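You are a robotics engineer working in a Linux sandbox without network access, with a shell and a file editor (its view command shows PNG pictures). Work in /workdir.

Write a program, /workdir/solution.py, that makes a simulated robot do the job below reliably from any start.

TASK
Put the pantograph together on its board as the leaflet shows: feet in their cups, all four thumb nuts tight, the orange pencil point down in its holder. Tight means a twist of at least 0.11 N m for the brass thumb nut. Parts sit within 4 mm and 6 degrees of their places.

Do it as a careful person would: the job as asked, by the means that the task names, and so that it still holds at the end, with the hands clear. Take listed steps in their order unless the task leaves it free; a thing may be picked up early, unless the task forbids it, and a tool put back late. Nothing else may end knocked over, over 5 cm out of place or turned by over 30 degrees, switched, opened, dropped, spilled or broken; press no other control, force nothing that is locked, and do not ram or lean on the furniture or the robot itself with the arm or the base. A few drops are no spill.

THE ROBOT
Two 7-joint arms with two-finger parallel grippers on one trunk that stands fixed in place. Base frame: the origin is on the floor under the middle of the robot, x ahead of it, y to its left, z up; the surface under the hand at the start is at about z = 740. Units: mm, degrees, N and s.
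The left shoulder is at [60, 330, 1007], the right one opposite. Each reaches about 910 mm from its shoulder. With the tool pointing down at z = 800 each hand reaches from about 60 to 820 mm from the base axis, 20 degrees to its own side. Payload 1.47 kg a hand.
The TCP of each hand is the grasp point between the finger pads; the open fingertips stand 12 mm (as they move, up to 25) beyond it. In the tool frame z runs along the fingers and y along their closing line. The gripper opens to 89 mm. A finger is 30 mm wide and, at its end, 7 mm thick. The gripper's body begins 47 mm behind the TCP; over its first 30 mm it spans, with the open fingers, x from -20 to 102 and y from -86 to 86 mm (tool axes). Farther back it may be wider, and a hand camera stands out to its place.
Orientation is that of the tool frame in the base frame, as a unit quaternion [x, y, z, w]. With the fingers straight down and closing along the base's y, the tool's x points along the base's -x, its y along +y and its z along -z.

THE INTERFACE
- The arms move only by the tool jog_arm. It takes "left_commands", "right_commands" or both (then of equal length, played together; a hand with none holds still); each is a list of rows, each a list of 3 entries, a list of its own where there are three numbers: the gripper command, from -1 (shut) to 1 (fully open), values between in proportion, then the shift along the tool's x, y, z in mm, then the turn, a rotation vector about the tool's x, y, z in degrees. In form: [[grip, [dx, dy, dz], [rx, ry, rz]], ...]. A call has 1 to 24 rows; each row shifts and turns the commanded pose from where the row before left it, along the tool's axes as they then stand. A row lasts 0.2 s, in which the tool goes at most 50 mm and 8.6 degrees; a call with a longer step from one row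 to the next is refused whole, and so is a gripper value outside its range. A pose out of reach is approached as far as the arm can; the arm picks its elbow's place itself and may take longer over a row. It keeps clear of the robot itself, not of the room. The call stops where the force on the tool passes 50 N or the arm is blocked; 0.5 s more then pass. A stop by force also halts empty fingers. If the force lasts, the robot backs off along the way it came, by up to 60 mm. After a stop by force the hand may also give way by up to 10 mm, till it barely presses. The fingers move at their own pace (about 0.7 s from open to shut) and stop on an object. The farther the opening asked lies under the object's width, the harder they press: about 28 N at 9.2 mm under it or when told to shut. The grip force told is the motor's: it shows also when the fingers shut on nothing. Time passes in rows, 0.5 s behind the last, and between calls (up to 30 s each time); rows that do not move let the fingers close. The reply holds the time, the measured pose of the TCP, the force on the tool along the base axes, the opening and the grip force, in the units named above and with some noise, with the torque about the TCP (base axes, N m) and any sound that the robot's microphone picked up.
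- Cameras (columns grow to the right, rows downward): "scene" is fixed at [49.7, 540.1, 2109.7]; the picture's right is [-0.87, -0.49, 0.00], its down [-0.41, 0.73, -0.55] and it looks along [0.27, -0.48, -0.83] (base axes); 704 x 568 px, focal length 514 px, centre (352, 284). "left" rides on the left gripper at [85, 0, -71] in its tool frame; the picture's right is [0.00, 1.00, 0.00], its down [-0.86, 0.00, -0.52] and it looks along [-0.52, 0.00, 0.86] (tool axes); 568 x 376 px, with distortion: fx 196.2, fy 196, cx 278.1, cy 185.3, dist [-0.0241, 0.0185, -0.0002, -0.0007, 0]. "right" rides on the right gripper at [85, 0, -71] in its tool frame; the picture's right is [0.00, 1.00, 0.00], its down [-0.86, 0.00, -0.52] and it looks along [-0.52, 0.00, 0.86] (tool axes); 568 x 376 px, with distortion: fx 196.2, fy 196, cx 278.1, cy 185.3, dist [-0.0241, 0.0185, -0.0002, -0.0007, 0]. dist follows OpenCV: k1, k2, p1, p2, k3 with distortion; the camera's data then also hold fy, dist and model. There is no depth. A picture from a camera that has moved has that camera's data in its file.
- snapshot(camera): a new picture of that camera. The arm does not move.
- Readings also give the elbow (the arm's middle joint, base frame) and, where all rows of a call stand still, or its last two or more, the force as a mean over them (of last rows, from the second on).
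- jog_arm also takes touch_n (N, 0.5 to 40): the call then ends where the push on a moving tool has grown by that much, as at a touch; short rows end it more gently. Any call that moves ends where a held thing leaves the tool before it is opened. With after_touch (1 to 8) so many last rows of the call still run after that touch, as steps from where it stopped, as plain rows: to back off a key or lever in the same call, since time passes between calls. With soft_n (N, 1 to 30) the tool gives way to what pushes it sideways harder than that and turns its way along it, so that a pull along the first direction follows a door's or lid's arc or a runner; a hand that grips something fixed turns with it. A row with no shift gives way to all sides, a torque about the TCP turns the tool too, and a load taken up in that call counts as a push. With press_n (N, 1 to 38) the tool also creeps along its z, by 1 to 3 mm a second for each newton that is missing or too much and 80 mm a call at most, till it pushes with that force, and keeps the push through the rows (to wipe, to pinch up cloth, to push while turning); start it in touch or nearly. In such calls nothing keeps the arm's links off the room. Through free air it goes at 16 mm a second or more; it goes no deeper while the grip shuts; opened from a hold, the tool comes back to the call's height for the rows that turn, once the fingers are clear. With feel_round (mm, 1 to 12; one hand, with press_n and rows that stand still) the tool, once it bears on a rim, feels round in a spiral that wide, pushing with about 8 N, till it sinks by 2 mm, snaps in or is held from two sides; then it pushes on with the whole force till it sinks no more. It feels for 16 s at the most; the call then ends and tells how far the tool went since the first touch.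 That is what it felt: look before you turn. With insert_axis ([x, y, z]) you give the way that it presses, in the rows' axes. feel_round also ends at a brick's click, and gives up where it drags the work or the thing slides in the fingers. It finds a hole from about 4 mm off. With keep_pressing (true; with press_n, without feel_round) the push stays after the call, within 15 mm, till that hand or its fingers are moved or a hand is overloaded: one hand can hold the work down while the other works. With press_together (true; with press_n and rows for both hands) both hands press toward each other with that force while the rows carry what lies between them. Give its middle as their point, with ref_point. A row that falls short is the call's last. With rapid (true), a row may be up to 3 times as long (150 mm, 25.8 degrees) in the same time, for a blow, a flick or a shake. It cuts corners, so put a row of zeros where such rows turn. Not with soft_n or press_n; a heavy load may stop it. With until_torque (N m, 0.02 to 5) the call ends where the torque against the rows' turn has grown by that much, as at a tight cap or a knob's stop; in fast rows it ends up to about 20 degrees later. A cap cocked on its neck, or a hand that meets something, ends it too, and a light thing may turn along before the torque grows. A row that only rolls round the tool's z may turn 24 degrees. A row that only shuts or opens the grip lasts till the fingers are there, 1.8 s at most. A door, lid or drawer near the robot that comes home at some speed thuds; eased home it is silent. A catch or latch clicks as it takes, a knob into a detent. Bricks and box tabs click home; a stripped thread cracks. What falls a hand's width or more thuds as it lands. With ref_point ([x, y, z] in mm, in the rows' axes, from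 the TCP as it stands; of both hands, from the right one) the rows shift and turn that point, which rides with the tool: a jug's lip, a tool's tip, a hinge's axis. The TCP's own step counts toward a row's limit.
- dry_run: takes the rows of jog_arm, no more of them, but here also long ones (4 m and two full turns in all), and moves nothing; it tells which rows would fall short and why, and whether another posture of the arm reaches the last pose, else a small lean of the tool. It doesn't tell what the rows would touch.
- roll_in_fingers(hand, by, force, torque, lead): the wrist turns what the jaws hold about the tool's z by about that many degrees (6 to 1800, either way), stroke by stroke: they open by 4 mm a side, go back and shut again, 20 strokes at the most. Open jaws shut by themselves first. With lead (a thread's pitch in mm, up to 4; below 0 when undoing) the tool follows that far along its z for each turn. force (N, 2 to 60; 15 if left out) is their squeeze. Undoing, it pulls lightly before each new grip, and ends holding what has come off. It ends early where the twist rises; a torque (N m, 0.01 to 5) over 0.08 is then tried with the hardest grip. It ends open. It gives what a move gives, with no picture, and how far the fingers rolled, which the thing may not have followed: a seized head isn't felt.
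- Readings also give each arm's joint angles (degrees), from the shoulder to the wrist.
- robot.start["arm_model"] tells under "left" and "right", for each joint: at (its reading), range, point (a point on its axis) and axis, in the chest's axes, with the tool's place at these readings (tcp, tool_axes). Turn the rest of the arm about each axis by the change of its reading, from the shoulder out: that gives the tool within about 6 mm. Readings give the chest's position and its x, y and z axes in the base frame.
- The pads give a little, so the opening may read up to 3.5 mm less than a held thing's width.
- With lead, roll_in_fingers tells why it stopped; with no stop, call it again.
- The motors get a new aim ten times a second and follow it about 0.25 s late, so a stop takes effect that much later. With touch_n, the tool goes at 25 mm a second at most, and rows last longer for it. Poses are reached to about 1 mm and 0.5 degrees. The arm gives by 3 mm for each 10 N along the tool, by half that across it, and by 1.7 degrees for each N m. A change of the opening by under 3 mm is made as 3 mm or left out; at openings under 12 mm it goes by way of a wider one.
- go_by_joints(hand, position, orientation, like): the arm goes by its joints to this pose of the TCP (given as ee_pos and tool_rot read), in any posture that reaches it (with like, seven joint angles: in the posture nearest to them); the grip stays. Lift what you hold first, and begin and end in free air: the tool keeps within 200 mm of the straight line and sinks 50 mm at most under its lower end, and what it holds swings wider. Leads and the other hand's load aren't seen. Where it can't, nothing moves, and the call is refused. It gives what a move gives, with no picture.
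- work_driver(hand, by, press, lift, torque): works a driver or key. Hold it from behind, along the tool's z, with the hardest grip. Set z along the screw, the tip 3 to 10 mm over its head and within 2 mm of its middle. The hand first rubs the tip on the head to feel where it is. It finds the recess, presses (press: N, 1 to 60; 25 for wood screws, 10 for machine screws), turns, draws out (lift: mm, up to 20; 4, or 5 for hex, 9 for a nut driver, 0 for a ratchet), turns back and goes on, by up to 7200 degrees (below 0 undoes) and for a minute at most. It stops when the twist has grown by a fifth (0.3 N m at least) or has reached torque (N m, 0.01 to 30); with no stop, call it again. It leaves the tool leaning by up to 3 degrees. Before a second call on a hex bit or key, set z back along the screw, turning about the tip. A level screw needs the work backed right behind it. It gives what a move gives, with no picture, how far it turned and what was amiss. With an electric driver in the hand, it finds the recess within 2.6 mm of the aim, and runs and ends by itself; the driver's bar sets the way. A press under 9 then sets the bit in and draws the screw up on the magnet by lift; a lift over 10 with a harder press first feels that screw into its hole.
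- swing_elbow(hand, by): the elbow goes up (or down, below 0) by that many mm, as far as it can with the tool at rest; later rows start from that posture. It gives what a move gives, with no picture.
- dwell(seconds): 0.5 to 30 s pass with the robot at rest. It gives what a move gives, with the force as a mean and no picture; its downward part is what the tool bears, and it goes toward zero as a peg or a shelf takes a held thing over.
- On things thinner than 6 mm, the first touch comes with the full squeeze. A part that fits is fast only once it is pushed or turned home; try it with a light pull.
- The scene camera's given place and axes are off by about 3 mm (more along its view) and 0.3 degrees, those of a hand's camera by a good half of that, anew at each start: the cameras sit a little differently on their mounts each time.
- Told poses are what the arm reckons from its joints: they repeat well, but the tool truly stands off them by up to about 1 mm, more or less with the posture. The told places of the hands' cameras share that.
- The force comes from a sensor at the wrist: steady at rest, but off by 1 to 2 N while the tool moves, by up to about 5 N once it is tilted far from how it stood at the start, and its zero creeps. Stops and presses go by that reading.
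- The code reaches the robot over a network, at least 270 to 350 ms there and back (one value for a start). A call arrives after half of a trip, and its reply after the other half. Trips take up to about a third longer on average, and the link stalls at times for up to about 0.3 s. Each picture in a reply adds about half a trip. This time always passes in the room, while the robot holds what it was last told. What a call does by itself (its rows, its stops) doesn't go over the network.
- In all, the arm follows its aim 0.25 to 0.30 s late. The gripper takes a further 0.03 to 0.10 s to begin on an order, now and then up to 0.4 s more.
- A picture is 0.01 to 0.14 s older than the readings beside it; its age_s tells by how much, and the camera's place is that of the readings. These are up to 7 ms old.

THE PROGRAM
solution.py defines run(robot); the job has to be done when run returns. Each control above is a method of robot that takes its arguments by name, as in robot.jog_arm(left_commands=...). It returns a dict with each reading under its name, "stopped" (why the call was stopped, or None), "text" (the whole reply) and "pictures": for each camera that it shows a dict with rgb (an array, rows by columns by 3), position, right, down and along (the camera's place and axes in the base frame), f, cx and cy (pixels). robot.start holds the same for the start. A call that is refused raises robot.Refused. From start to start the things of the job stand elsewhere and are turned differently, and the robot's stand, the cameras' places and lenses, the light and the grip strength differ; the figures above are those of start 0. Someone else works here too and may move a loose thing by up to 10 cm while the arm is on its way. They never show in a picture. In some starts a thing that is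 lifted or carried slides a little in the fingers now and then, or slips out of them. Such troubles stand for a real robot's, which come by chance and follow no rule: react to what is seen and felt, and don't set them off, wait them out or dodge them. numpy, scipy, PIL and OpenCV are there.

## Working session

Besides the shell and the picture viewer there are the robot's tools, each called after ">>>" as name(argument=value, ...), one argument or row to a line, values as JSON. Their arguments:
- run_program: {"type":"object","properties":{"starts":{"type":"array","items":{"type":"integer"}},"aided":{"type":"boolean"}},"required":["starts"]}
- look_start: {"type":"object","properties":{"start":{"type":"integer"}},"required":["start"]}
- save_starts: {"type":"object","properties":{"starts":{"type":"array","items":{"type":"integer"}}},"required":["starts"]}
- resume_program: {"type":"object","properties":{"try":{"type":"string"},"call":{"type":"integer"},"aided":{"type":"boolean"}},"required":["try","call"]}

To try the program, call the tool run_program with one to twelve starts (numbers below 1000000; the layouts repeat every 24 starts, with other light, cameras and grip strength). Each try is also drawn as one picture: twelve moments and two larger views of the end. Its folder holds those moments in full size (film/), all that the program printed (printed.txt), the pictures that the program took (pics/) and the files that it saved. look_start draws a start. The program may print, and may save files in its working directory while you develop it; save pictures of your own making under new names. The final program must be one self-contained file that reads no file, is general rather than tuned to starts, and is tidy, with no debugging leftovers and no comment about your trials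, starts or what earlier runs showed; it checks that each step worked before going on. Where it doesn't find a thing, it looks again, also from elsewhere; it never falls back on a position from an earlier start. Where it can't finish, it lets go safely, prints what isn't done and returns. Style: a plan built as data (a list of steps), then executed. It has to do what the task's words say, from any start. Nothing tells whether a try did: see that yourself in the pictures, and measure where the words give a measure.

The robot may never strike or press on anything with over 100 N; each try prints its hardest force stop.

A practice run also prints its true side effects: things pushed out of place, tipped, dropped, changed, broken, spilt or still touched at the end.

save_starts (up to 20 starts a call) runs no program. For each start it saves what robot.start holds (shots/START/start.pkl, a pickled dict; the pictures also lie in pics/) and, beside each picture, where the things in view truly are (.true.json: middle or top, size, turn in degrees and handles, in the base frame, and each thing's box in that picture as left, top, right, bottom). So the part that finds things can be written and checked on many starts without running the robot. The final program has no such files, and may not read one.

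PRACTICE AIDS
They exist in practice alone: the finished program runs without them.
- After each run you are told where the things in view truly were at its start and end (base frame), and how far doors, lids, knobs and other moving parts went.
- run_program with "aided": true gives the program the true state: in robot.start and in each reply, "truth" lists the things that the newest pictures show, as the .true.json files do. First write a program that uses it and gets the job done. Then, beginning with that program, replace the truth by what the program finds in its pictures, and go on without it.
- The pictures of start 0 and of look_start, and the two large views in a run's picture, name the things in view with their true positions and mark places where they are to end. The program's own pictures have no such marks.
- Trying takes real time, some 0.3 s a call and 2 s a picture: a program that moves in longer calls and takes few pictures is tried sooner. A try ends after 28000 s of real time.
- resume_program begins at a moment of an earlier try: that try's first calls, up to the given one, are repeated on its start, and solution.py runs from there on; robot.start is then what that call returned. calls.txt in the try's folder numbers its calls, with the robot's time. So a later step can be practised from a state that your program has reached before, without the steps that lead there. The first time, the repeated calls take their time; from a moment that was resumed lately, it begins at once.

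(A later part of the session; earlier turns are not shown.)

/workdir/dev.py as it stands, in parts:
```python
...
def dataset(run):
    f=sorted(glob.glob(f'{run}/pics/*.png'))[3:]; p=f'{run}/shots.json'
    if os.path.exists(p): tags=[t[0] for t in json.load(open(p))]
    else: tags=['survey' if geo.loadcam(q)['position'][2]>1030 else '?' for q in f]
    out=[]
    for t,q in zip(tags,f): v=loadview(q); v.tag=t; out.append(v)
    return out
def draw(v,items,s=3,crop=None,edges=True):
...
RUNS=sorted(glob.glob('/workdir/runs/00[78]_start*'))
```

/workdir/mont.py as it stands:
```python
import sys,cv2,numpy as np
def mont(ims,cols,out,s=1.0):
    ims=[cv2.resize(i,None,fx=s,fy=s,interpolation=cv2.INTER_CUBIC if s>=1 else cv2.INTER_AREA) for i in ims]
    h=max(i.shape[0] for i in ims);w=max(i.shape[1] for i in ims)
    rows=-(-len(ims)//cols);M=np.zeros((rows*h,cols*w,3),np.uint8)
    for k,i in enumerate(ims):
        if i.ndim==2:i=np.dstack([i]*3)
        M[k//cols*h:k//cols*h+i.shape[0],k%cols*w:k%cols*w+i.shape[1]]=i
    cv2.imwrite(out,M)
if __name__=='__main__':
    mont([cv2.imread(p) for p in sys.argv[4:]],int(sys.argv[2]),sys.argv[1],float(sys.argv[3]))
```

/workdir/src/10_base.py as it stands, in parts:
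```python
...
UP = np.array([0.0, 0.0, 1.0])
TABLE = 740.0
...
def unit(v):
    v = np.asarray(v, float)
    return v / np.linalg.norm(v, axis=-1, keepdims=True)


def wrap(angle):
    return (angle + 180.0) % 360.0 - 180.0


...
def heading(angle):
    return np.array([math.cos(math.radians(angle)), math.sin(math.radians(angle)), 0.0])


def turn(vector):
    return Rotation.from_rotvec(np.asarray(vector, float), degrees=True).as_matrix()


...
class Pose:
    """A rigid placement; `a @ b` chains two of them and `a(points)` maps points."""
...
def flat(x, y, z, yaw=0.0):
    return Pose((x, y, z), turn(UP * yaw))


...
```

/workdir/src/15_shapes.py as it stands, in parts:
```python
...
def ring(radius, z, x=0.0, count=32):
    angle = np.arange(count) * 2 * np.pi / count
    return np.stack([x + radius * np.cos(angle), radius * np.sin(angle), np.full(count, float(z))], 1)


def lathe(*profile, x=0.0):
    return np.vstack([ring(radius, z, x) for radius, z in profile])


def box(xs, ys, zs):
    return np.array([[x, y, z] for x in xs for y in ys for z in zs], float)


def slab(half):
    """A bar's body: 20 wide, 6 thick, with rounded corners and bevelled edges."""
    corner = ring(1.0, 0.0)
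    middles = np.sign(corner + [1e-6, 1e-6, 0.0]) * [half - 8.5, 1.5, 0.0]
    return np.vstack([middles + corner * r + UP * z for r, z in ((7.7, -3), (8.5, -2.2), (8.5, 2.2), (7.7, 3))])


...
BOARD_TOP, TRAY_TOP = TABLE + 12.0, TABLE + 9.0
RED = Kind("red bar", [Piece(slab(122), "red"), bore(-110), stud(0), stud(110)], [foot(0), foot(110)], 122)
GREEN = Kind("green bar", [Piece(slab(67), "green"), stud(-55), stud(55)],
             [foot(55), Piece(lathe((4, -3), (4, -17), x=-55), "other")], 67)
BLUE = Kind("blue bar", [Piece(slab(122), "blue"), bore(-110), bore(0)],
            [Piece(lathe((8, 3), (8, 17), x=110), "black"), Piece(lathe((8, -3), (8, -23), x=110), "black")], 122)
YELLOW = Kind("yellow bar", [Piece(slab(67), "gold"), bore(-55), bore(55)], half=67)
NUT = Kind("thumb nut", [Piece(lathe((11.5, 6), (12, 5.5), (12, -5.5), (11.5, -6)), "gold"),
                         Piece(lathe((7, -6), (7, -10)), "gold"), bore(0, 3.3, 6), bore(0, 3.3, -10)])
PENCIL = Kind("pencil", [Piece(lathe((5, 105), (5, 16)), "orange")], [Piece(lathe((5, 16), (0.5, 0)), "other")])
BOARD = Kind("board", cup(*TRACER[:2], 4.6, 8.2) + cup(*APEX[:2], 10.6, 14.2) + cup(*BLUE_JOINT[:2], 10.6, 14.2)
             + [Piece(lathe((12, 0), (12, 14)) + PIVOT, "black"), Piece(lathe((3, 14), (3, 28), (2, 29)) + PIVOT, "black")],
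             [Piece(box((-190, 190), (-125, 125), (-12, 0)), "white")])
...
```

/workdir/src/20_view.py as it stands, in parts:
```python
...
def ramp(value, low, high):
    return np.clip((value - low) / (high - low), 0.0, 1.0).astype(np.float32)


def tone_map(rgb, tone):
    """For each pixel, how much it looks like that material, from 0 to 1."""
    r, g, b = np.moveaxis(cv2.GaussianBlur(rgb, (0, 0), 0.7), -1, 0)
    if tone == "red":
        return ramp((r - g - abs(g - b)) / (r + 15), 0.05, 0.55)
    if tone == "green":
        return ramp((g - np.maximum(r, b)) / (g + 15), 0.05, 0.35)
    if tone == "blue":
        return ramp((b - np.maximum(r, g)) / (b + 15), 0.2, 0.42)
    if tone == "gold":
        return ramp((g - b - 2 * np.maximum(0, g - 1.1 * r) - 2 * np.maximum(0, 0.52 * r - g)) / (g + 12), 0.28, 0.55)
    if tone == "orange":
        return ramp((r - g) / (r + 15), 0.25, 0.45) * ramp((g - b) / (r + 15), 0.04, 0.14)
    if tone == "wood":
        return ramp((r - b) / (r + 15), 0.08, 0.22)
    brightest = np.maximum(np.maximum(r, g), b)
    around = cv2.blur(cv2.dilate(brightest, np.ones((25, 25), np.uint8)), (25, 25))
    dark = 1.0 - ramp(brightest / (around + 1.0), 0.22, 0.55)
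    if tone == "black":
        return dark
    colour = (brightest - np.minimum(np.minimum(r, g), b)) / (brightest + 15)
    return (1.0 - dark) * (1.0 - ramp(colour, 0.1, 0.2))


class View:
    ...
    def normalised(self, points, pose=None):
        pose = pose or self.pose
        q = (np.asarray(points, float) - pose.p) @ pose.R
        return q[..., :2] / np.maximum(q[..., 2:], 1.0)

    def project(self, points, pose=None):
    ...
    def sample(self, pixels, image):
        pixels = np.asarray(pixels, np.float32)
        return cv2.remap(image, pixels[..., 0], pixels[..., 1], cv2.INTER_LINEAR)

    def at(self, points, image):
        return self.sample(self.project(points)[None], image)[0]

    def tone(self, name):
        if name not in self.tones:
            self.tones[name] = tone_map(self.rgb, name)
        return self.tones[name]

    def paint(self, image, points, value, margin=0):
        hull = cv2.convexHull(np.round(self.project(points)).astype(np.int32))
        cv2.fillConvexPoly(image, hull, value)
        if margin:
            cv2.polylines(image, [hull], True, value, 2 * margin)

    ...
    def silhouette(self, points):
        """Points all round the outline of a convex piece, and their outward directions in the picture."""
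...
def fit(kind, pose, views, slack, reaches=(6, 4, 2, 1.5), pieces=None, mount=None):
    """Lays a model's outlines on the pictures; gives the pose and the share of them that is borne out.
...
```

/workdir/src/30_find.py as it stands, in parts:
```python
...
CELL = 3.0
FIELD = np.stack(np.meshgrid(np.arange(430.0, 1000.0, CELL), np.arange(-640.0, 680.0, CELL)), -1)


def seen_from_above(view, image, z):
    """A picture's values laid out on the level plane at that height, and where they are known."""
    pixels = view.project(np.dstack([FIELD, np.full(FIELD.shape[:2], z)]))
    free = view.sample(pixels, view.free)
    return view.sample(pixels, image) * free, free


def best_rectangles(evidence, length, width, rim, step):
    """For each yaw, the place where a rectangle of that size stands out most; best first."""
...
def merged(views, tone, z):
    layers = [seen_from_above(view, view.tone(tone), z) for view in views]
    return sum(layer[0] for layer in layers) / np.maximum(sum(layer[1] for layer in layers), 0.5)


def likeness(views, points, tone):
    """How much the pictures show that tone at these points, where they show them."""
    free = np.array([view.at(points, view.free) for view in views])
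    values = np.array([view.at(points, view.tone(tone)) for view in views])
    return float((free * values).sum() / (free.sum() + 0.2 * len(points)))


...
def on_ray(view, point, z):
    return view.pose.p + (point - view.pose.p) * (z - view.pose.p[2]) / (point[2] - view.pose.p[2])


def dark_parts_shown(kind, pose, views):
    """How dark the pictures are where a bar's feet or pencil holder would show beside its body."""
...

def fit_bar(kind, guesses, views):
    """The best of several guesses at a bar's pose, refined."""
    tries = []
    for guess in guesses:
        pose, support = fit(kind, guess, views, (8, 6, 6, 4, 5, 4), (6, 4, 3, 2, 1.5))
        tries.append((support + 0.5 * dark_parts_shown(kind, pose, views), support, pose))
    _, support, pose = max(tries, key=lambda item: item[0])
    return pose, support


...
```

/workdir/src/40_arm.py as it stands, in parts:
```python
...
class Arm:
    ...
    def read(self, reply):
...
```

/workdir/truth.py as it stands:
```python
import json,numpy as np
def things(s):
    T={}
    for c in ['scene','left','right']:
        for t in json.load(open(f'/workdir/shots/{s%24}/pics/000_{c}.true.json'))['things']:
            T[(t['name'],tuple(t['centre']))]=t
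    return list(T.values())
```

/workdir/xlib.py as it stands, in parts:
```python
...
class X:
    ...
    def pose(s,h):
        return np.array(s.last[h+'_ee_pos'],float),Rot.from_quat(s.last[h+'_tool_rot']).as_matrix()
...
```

View /workdir/v/a.png

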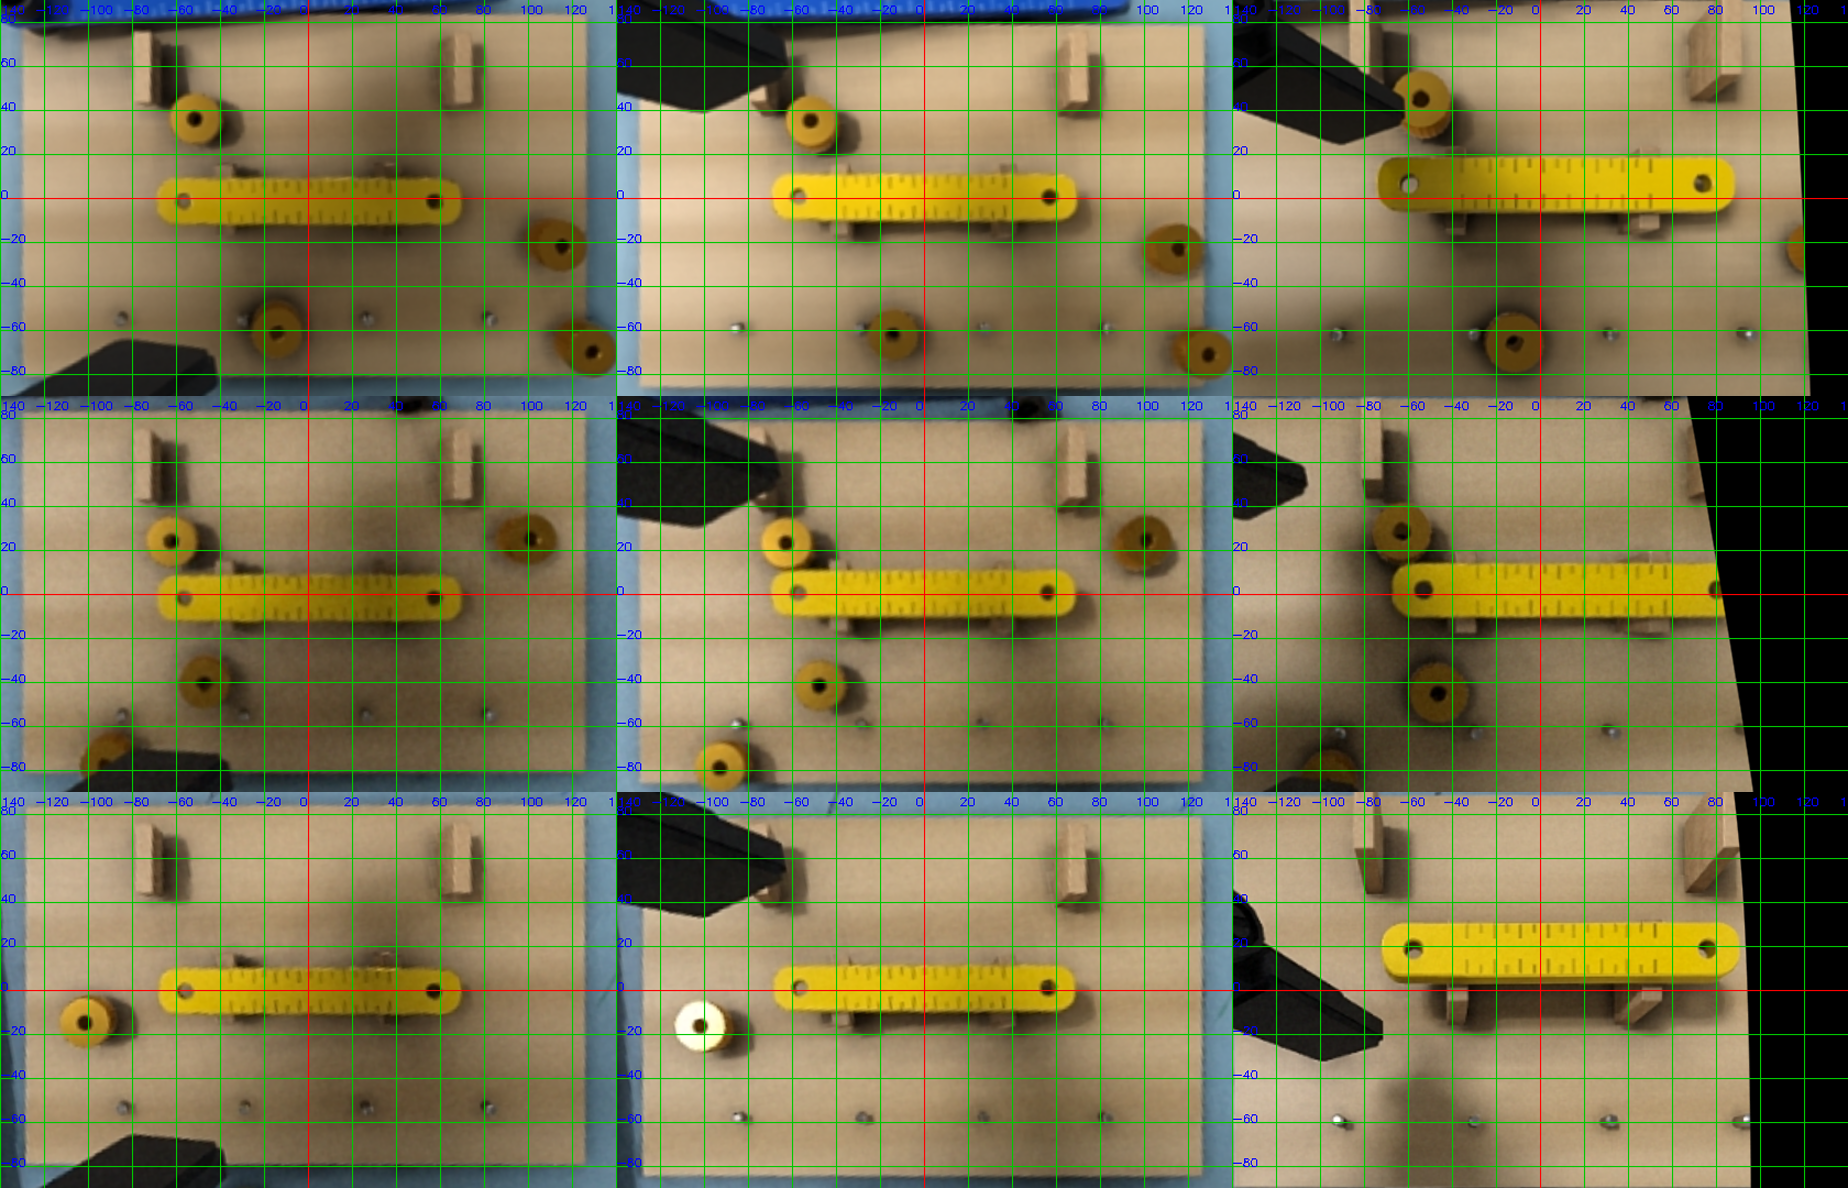

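```bash
cd /workdir; cat > t8.py <<'E'
from dev import *
D={}
for run in RUNS:
    s=int(run.split('start')[1]); V=dataset(run)
    for t in things(s):
        n=t['name'].split()[0]; P=flat(*t['centre'],t['yaw'])
        if n=='yellow': pts=P(box(np.linspace(-45,45,10),(0,),(3,)))
        elif n=='brass' and t['tilt']==0 and s!=29: pts=P(ring(8,8))
        elif n=='brass' and s!=29: pts=P(ring(6,0)); n='brassT'
        elif n=='jumbo': pts=P(box((0,),(0,),np.linspace(10,45,8)))
        elif n=='upper': pts=flat(*t['centre'][:2],749,t['yaw'])(box((30,45),np.linspace(-120,120,8),(0,))); n='wood'
        elif n=='red': pts=P(box((-80,-50,-30,30,60,80),(0,),(1,)))
        else: continue
        for v in V:
            if np.all(abs(v.normalised(pts))<.9) and v.at(pts,v.free).min()>.99 and np.all((pts-v.pose.p)@v.pose.R[:,2]>60):
                c=np.median(v.at(pts,v.rgb),0); D.setdefault(n,[]).append([c[0],c[1]/c[0],c[2]/c[0]])
for n,a in D.items():
    a=np.array(a); print(n,len(a)); print(np.percentile(a,[1,5,25,50,75,95,99],axis=0).T)
E
python3 t8.py
```

```text
red 83
[[ 96.68 103.66 123.44 142.8  174.19 201.78 210.33]
 [  0.12   0.12   0.14   0.15   0.17   0.26   0.31]
 [  0.09   0.09   0.11   0.12   0.15   0.24   0.29]]
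yellow 95
[[117.32 133.93 151.47 191.07 219.77 239.99 249.87]
 [  0.81   0.81   0.82   0.83   0.84   0.85   0.86]
 [  0.     0.01   0.03   0.05   0.07   0.11   0.26]]
jumbo 74
[[106.6  109.53 121.08 135.95 148.94 201.24 215.26]
 [  0.34   0.35   0.36   0.37   0.38   0.41   0.5 ]
 [  0.05   0.06   0.07   0.1    0.13   0.18   0.29]]
brass 300
[[ 72.16  76.56  89.89  99.55 116.21 248.23 258.23]
 [  0.65   0.66   0.68   0.7    0.73   0.94   1.02]
 [  0.11   0.12   0.14   0.16   0.2    0.48   0.95]]
brassT 110
[[ 66.8   71.03  86.78  99.96 118.85 133.94 139.61]
 [  0.59   0.62   0.67   0.71   0.74   0.76   0.81]
 [  0.05   0.1    0.14   0.18   0.21   0.34   0.4 ]]
wood 51
[[ 97.84 101.51 123.07 147.22 178.67 199.9  210.24]
 [  0.82   0.82   0.84   0.85   0.86   0.87   0.87]
 [  0.55   0.56   0.61   0.63   0.67   0.68   0.69]]
```

```bash
cd /workdir; python3 - <<'E'
s=open('src/20_view.py').read()
a=s.index('    if tone == "gold":'); b=s.index('    if tone == "wood":')
s=s[:a]+'''    if tone in ("brass", "yellow"):
        gold = ramp((g - b - 2 * np.maximum(0, g - 1.1 * r) - 2 * np.maximum(0, 0.55 * r - g)) / (g + 12), 0.28, 0.55)
        return gold if tone == "brass" else gold * ramp((g - b) / (r + 3), 0.55, 0.7)
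    if tone == "orange":
        return ramp((r - g) / (r + 5), 0.35, 0.52) * ramp((g - b) / (r + 5), 0.08, 0.2)
'''+s[b:]
open('src/20_view.py','w').write(s)
s=open('src/15_shapes.py').read()
s=s.replace('slab(67), "gold"','slab(67), "yellow"').replace('"gold"','"brass"')
open('src/15_shapes.py','w').write(s)
s=open('src/30_find.py').read()
a=s.index('def fit_bar')
s=s[:a]+'''def best_fit(kind, guesses, views, slack, bonus=lambda pose: 0.0):
    """The best of several guesses at a thing's pose, refined, and how well the pictures bear it out."""
    tries = [(0.0, guess, 0.0) for guess in guesses]
    for keep, reaches in ((len(tries), (6, 4)), (4, (4, 3, 2, 1.5))):
        fits = [fit(kind, pose, views, slack, reaches) for _, pose, _ in tries[:keep]]
        tries = sorted(((support + bonus(pose), pose, support) for pose, support in fits), key=lambda item: -item[0])
    return tries[0][1:]


def showing(views, point, count):
    """The nearest few pictures that show a point."""
    views = [view for view in views if view.at([point], view.free)[0] > 0.5]
    return sorted(views, key=lambda view: np.linalg.norm(view.pose.p - point))[:count]


def find_rod(views, tone, half, width):
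    """The pose, x along it, of a long thing of that tone that lies about level."""
    line = np.linspace(-half + 6, half - 6, 24)[:, None] * [1.0, 0.0, 0.0]
    sightings = [(0.15, None)]
    for view in views:
        evidence, _ = seen_from_above(view, view.tone(tone), 765.0)
        if evidence.sum() > width * half / 30.0:
            _, (x, y), yaw = best_rectangles(evidence, 2.0 * half, width, 12.0, 3.0)[0]
            for z in np.arange(TABLE + 4.0, TABLE + 48.0, 4.0):
                pose = Pose(on_ray(view, np.array([x, y, 765.0]), z), turn(UP * yaw))
                sightings.append((likeness(views, pose(line), tone), pose))
    return max(sightings, key=lambda item: item[0])[1]


def find_bar(kind, views):
    pose = find_rod(views, kind.fitted[0].tone, kind.half, 18.0)
    if pose is None:
        return None
    views = showing(views, pose.p, 4)
    turns = [(0.0, 0.0)] if kind is YELLOW else [(way, roll) for way in (0, 180) for roll in (0, 100, -100, 180)]
    guesses = [pose @ Pose(R=turn(UP * way) @ turn([roll, 0, 0])) for way, roll in turns]
    pose, support = best_fit(kind, guesses, views, (8, 6, 6, 4, 5, 4),
                             lambda pose: 0.5 * dark_parts_shown(kind, pose, views) + 0.05 * pose.R[2, 2])
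    return pose if support > 0.3 else None


def find_pencil(views):
    """The pencil's pose: its point, with z toward the blunt end."""
    standing = np.min([merged(views, "orange", z) for z in (808.0, 824.0, 840.0)], 0)
    _, score, _, (col, row) = cv2.minMaxLoc(cv2.GaussianBlur(standing, (0, 0), 1.0))
    if score > 0.15:
        guesses = [Pose((*FIELD[row, col], TRAY_TOP))]
    else:
        lying = find_rod(views, "orange", 46.0, 10.0)
        if lying is None:
            return None
        guesses = [lying @ Pose(R=turn([0, way, 0])) @ Pose(-60.0 * UP) for way in (90.0, -90.0)]
    pose, support = best_fit(PENCIL, guesses, showing(views, guesses[0](80.0 * UP), 4), (4, 4, 2, 3, 3, 0))
    return pose if support > 0.3 else None


def nut_spots(views, known):
    """Places that look like a thumb nut, clearest first, apart from the known things."""
    total = weight = 0.0
    for view in views:
        clear = view.free.copy()
        for kind, pose in known:
            for piece in kind.solids:
                view.paint(clear, pose(piece.points), 0.0, 2)
        pixels = view.project(np.dstack([FIELD, np.full(FIELD.shape[:2], TABLE + 15.0)]))
        seen = view.sample(pixels, clear) / (1.0 + np.sum((FIELD - view.pose.p[:2]) ** 2, -1) / 200.0 ** 2) ** 2
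        total, weight = total + seen * view.sample(pixels, view.tone("brass")), weight + seen
    brass = (total / (weight + 0.05)).astype(np.float32)
    score = cv2.GaussianBlur(brass, (0, 0), 2.0) - 0.7 * cv2.GaussianBlur(brass, (0, 0), 7.0)
    spots = []
    while len(spots) < 8:
        _, best, _, (col, row) = cv2.minMaxLoc(score)
        if best < 0.15:
            break
        spots.append(np.array([*FIELD[row, col], TABLE + 15.0]))
        cv2.circle(score, (col, row), 6, 0.0, -1)
    return spots


def find_nut(views, spot):
    """The pose of the nut near a spot, from close pictures; z points away from its collar."""
    rays = []
    for view in views:
        region = np.zeros_like(view.free)
        view.paint(region, spot + lathe((17, -10), (17, 10)), 1.0)
        weight = view.sample(view.project(spot + PATCH), view.tone("brass") * view.free * region)
        if weight.sum() > 60.0:
            way = unit(spot + np.tensordot(weight, PATCH, 2) / weight.sum() - view.pose.p)
            rays.append((np.eye(3) - np.outer(way, way), view.pose.p))
    if len(rays) < 2:
        return None
    middle = np.linalg.solve(sum(across for across, _ in rays) + 0.02 * np.eye(3),
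                             sum(across @ eye for across, eye in rays) + 0.02 * spot)
    turns = [np.zeros(3), heading(0) * 180.0] + [heading(way) * tilt for tilt in (30, 60, 90, 130) for way in range(0, 360, 45)]
    pose, support = best_fit(NUT, [Pose(middle, turn(vector)) for vector in turns], views, (4, 4, 4, 12, 12, 0))
    return pose if support > 0.4 else None
'''
s=s.replace('''np.arange(-640.0, 680.0, CELL)), -1)
''','''np.arange(-640.0, 680.0, CELL)), -1)
PATCH = np.stack(np.meshgrid(np.arange(-40.0, 41.0), np.arange(-40.0, 41.0), [0.0]), -1)[:, :, 0]
''')
open('src/30_find.py','w').write(s)
E
cat > t1.py <<'E'
from dev import *
for run in RUNS:
    s=int(run.split('start')[1]); V=dataset(run); S=[v for v in V if v.tag=='survey']; T={t['name'].split()[0]:t for t in things(s)}
    t0=time.time(); o=f'{s:2d}'; known=[]
    for k in (RED,GREEN,BLUE,YELLOW):
        t=T[k.name.split()[0]]; p=find_bar(k,S)
        if p is None: o+=' NONE'; continue
        c=p([0,0,{RED:2,GREEN:2,BLUE:-3,YELLOW:0}[k]]); known.append((k,p))
        o+=f' |{k.name[0]} {np.round(c-t["centre"]).astype(int)} {wrap(p.yaw-t["yaw"]):.0f} {p.tilt:.0f}/{t["tilt"]}'
    p=find_pencil(S); o+=f' |p {np.round(p(52.5*UP)-T["jumbo"]["centre"]).astype(int)} {p.tilt:.0f}' if p else ' NONE'
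    print(o,f'{time.time()-t0:.1f}s'); t0=time.time()
    N=[t for t in things(s) if t['name'].startswith('brass')]; o='    '
    for q in nut_spots(S,known):
        t=min(N,key=lambda t:np.linalg.norm(q-t['centre'])); o+=f' |{np.round(q-t["centre"])[:2].astype(int)}'
        W=showing([v for v in V if v.tag.startswith('brass')],q,3)
        if W:
            p=find_nut(W,q); o+=f' {np.round(p(-2*UP)-t["centre"]).astype(int)} {p.tilt:.0f}/{t["tilt"]}' if p else ' NONE'
    print(o,f'{time.time()-t0:.1f}s')
E
timeout 570 python3 t1.py
```

```text
 1 |r [0 2 0] -0 0/0 |g [0 2 1] -0 1/0 |b [0 3 9] -0 178/0 |y [0 2 3] -180 2/0 |p [0 2 0] 1 7.7s
     |[3 2] |[2 3] |[1 2] |[2 3] |[-12  14] 0.1s
 3 |r [ 0 -2  5] -0 1/0 |g [ 0 -2  5] -0 1/0 |b [0 4 5] 0 173/3 |y [-1  3 -1] 0 1/0 |p [ 0 -2  3] 1 7.1s
     |[-1  4] |[1 3] |[0 3] |[0 1] |[412 483] 0.1s
 5 |r [-3  3 -2] 0 1/0 |g [-3  3 -3] 0 5/5 |b [1 0 1] 0 7/0 |y [1 1 0] 0 1/0 |p [-3  3 -4] 1 7.2s
     |[2 1] |[2 1] |[2 0] |[-3  0] |[101   1] |[ 26 102] |[ 50 102] |[80  1] 0.1s
 6 |r [0 0 1] 0 1/0 |g [0 0 1] 0 1/0 |b [-1  3  3] 0 94/104 |y [-1  1  4] 180 1/0 |p [0 1 0] 1 7.4s
     |[1 1] |[0 1] |[1 0] |[1 1] |[  3 -17] 0.1s
11 |r [ 1 -1  0] 0 1/0 |g [ 0 -2  1] -0 0/0 |b [0 2 5] 1 10/7 |y [0 3 2] 180 1/0 |p [-1 -1  2] 1 8.1s
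     |[1 3] [1 2 1] 4/0 |[3 2] [0 3 1] 2/0 |[0 1] [0 2 1] 3/0 |[1 3] [1 3 1] 4/0 |[192 527] 3.3s
18 |r [ 0  2 -1] 1 0/0 |g [ 0  2 -1] 0 1/0 |b [1 0 2] 0 11/0 |y [1 0 2] -0 0/0 |p [-1  2 -3] 1 8.4s
     |[4 1] [0 1 2] 4/0 |[0 0] [1 0 1] 6/0 |[1 0] [0 0 1] 51/52 |[0 2] [0 0 2] 178/180 |[-83  55] NONE |[-32  55] NONE |[-62  55] NONE |[-11  55] [-7 60 14] 1/0 6.8s
19 |r [0 4 2] 0 0/0 |g [1 4 2] -0 5/5 |b [-1 -2  3] -0 5/0 |y [-2 -2  2] 180 1/0 |p [0 4 2] 0 8.4s
     |[ 0 -4] [-1 -2  2] 2/0 |[-2 -3] [-1 -2  2] 3/0 |[0 0] [-1 -2  3] 90/90 |[ 0 -1] [ 0 -2  2] 6/0 |[157 558] 3.2s
22 |r [0 2 1] 0 0/0 |g [0 2 1] 0 1/0 |b [1 1 0] 1 3/0 |y [ 1 -1  4] 0 0/0 |p [ 1  2 -1] 1 7.7s
     |[ 2 -1] |[3 0] |[ 2 -1] |[ 1 -2] |[133 460] 0.1s
27 |r [-1 -1 -2] -0 1/0 |g [-1 -1 -1] -0 2/0 |b [ 2 -1  2] 0 4/3 |y [ 2 -1  2] -0 1/0 |p [ 0 -1 -2] 1 8.1s
     |[2 1] [1 0 0] 2/0 |[4 0] [2 0 0] 1/0 |[ 3 -2] [1 1 2] 101/90 |[3 0] [1 0 2] 88/90 |[403 483] 3.5s
29 |r [2 2 1] -0 1/0 |g [2 1 2] 0 5/5 |b [ 0 -1  2] -0 4/0 |y [-1 -1  2] -0 1/0 |p [2 1 2] 1 7.9s
     |[ 2 -2] [ 1  0 -2] 6/0 |[-1  1] [ 0  0 -1] 2/0 |[-1  0] [-1  0  0] 88/90 |[-3 -3] [ 0 -2 -2] 55/57 3.0s
30 |r [0 1 2] 0 2/0 |g [0 1 2] 0 0/0 |b [-1  3  1] 1 93/104 |y [1 2 2] 180 2/0 |p [0 1 1] 1 7.7s
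     |[3 1] [0 2 1] 4/0 |[1 1] [1 1 0] 5/0 |[1 4] [0 2 0] 1/0 |[1 3] [1 1 0] 4/0 |[  6 -17] [  7 -23  12] 3/0 3.7s
 4 |r [1 0 3] -0 1/0 |g [1 0 4] 0 1/0 |b [ 0 -1  2] -0 4/0 |y [ 0 -1  2] -0 2/0 |p [0 0 2] 1 8.4s
     |[ 1 -1] [ 0 -1  0] 3/0 |[0 0] [ 1 -1  0] 13/19 |[-1 -1] [ 1 -3  0] 11/0 |[ 0 -1] [ 0 -1  0] 3/0 |[150 426] |[-14  11] NONE |[132 222] 3.9s
 7 |r [ 1  3 -3] 0 1/0 |g [ 1  2 -2] 180 3/0 |b [1 0 0] 0 7/5 |y [0 0 0] 0 5/0 |p [ 0  2 -2] 1 7.9s
     |[ 2 -1] [ 0  0 -1] 1/0 |[1 1] [ 0  0 -1] 3/0 |[ 1 -1] [ 2  1 -2] 9/0 |[0 0] [ 1  0 -1] 2/0 |[338 401] |[119  17] NONE |[98 17] NONE 4.8s
 8 |r [3 0 4] 0 1/0 |g [2 0 5] 0 2/0 |b [-1 -2  2] 0 17/0 |y [-1 -1  1] 0 0/0 |p [3 0 3] 1 8.1s
     |[0 0] [-1 -1 -1] 13/18 |[-4  0] [-1 -1 -1] 3/0 |[0 0] [ 0 -1  0] 4/0 |[ 0 -2] [-1  0  0] 4/0 |[146 522] 2.8s
```

```bash
cd /workdir; cat >> dev.py <<'E'
def calibrated(run):
    s=int(run.split('start')[1]); V=dataset(run); t=[t for t in things(s) if t['name']=='pantograph board'][0]; B=flat(*t['centre'][:2],752,t['yaw'])
    for side in('left','right'): B,_,_=fit(BOARD,B,[v for v in V if v.side==side],(2,2,0,0,0,.5),(5,3,2,1.5),mount=(1.5,1.5,2,.2,.2,.2))
    return s,V,B
def truepose(s,k):
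    t=[t for t in things(s) if t['name'].split()[0]==k.name.split()[0]][0]
    return flat(*t['centre'],t['yaw'])@Pose([0,0,-{RED:2,GREEN:2,BLUE:-3,YELLOW:0}[k]])
E
cat > t9.py <<'E'
from dev import *
ims=[]
def wire(v,kind,pose,im,c,r,s):
    for pc in kind.solids:
        P,_=v.silhouette(pose(pc.points))
        for q in (v.project(P)-v.project(c)+r)*s+(s-1)/2: cv2.circle(im,tuple(np.round(q).astype(int).tolist()),1,(255,0,255),-1)
for run,k,x in ((RUNS[5],BLUE,110),(RUNS[6],BLUE,110),(RUNS[10],BLUE,110),(RUNS[5],RED,110),(RUNS[12],GREEN,55),(RUNS[12],GREEN,-55)):
    s,V,B=calibrated(run); p=truepose(s,k); W=showing(V,p.p,4)
    if s==30: p=find_bar(k,V)
    p,su=fit(k,p,W,(3,3,1,.5 if s!=30 else 5,.5 if s!=30 else 5,2)); c=p([x,0,0]); print(s,k.name,p.p,p.tilt,su)
    U=[v for v in V if v.at([c],v.free)[0]>.9 and (c-v.pose.p)@v.pose.R[:,2]>60]
    U=sorted(U,key=lambda v:-np.linalg.norm(v.project(c+20*UP)-v.project(c-20*UP)))[:4]+sorted(U,key=lambda v:np.linalg.norm(c-v.pose.p))[:2]
    for v in U:
        r=int(max(24,np.linalg.norm(v.project(c+20*UP)-v.project(c-20*UP))*.8)); im=draw(v,[],s=6,crop=(c,r)); wire(v,k,p,im,c,r,6); ims.append(cv2.resize((255*(im/255)**.7).astype(np.uint8),(290,290),interpolation=cv2.INTER_AREA))
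mont(ims,6,'v/a.png',1)
E
python3 t9.py
```

```text
18 blue bar [ 685.49 -201.83  775.32] 0.6151799143101657 0.7368020157630335
19 blue bar [ 684.55 -251.11  773.25] 0.7026809509184091 0.8278815385373327
30 blue bar [ 682.53 -114.1   751.31] 102.5140050388486 0.8170743500533952
18 red bar [648.24 353.15 766.57] 0.011214267558884616 0.9307951429041976
7 green bar [775.83 399.06 766.41] 0.09207202057405355 0.9064027364797491
7 green bar [775.83 399.06 766.41] 0.09207202057405355 0.9064027364797491
```

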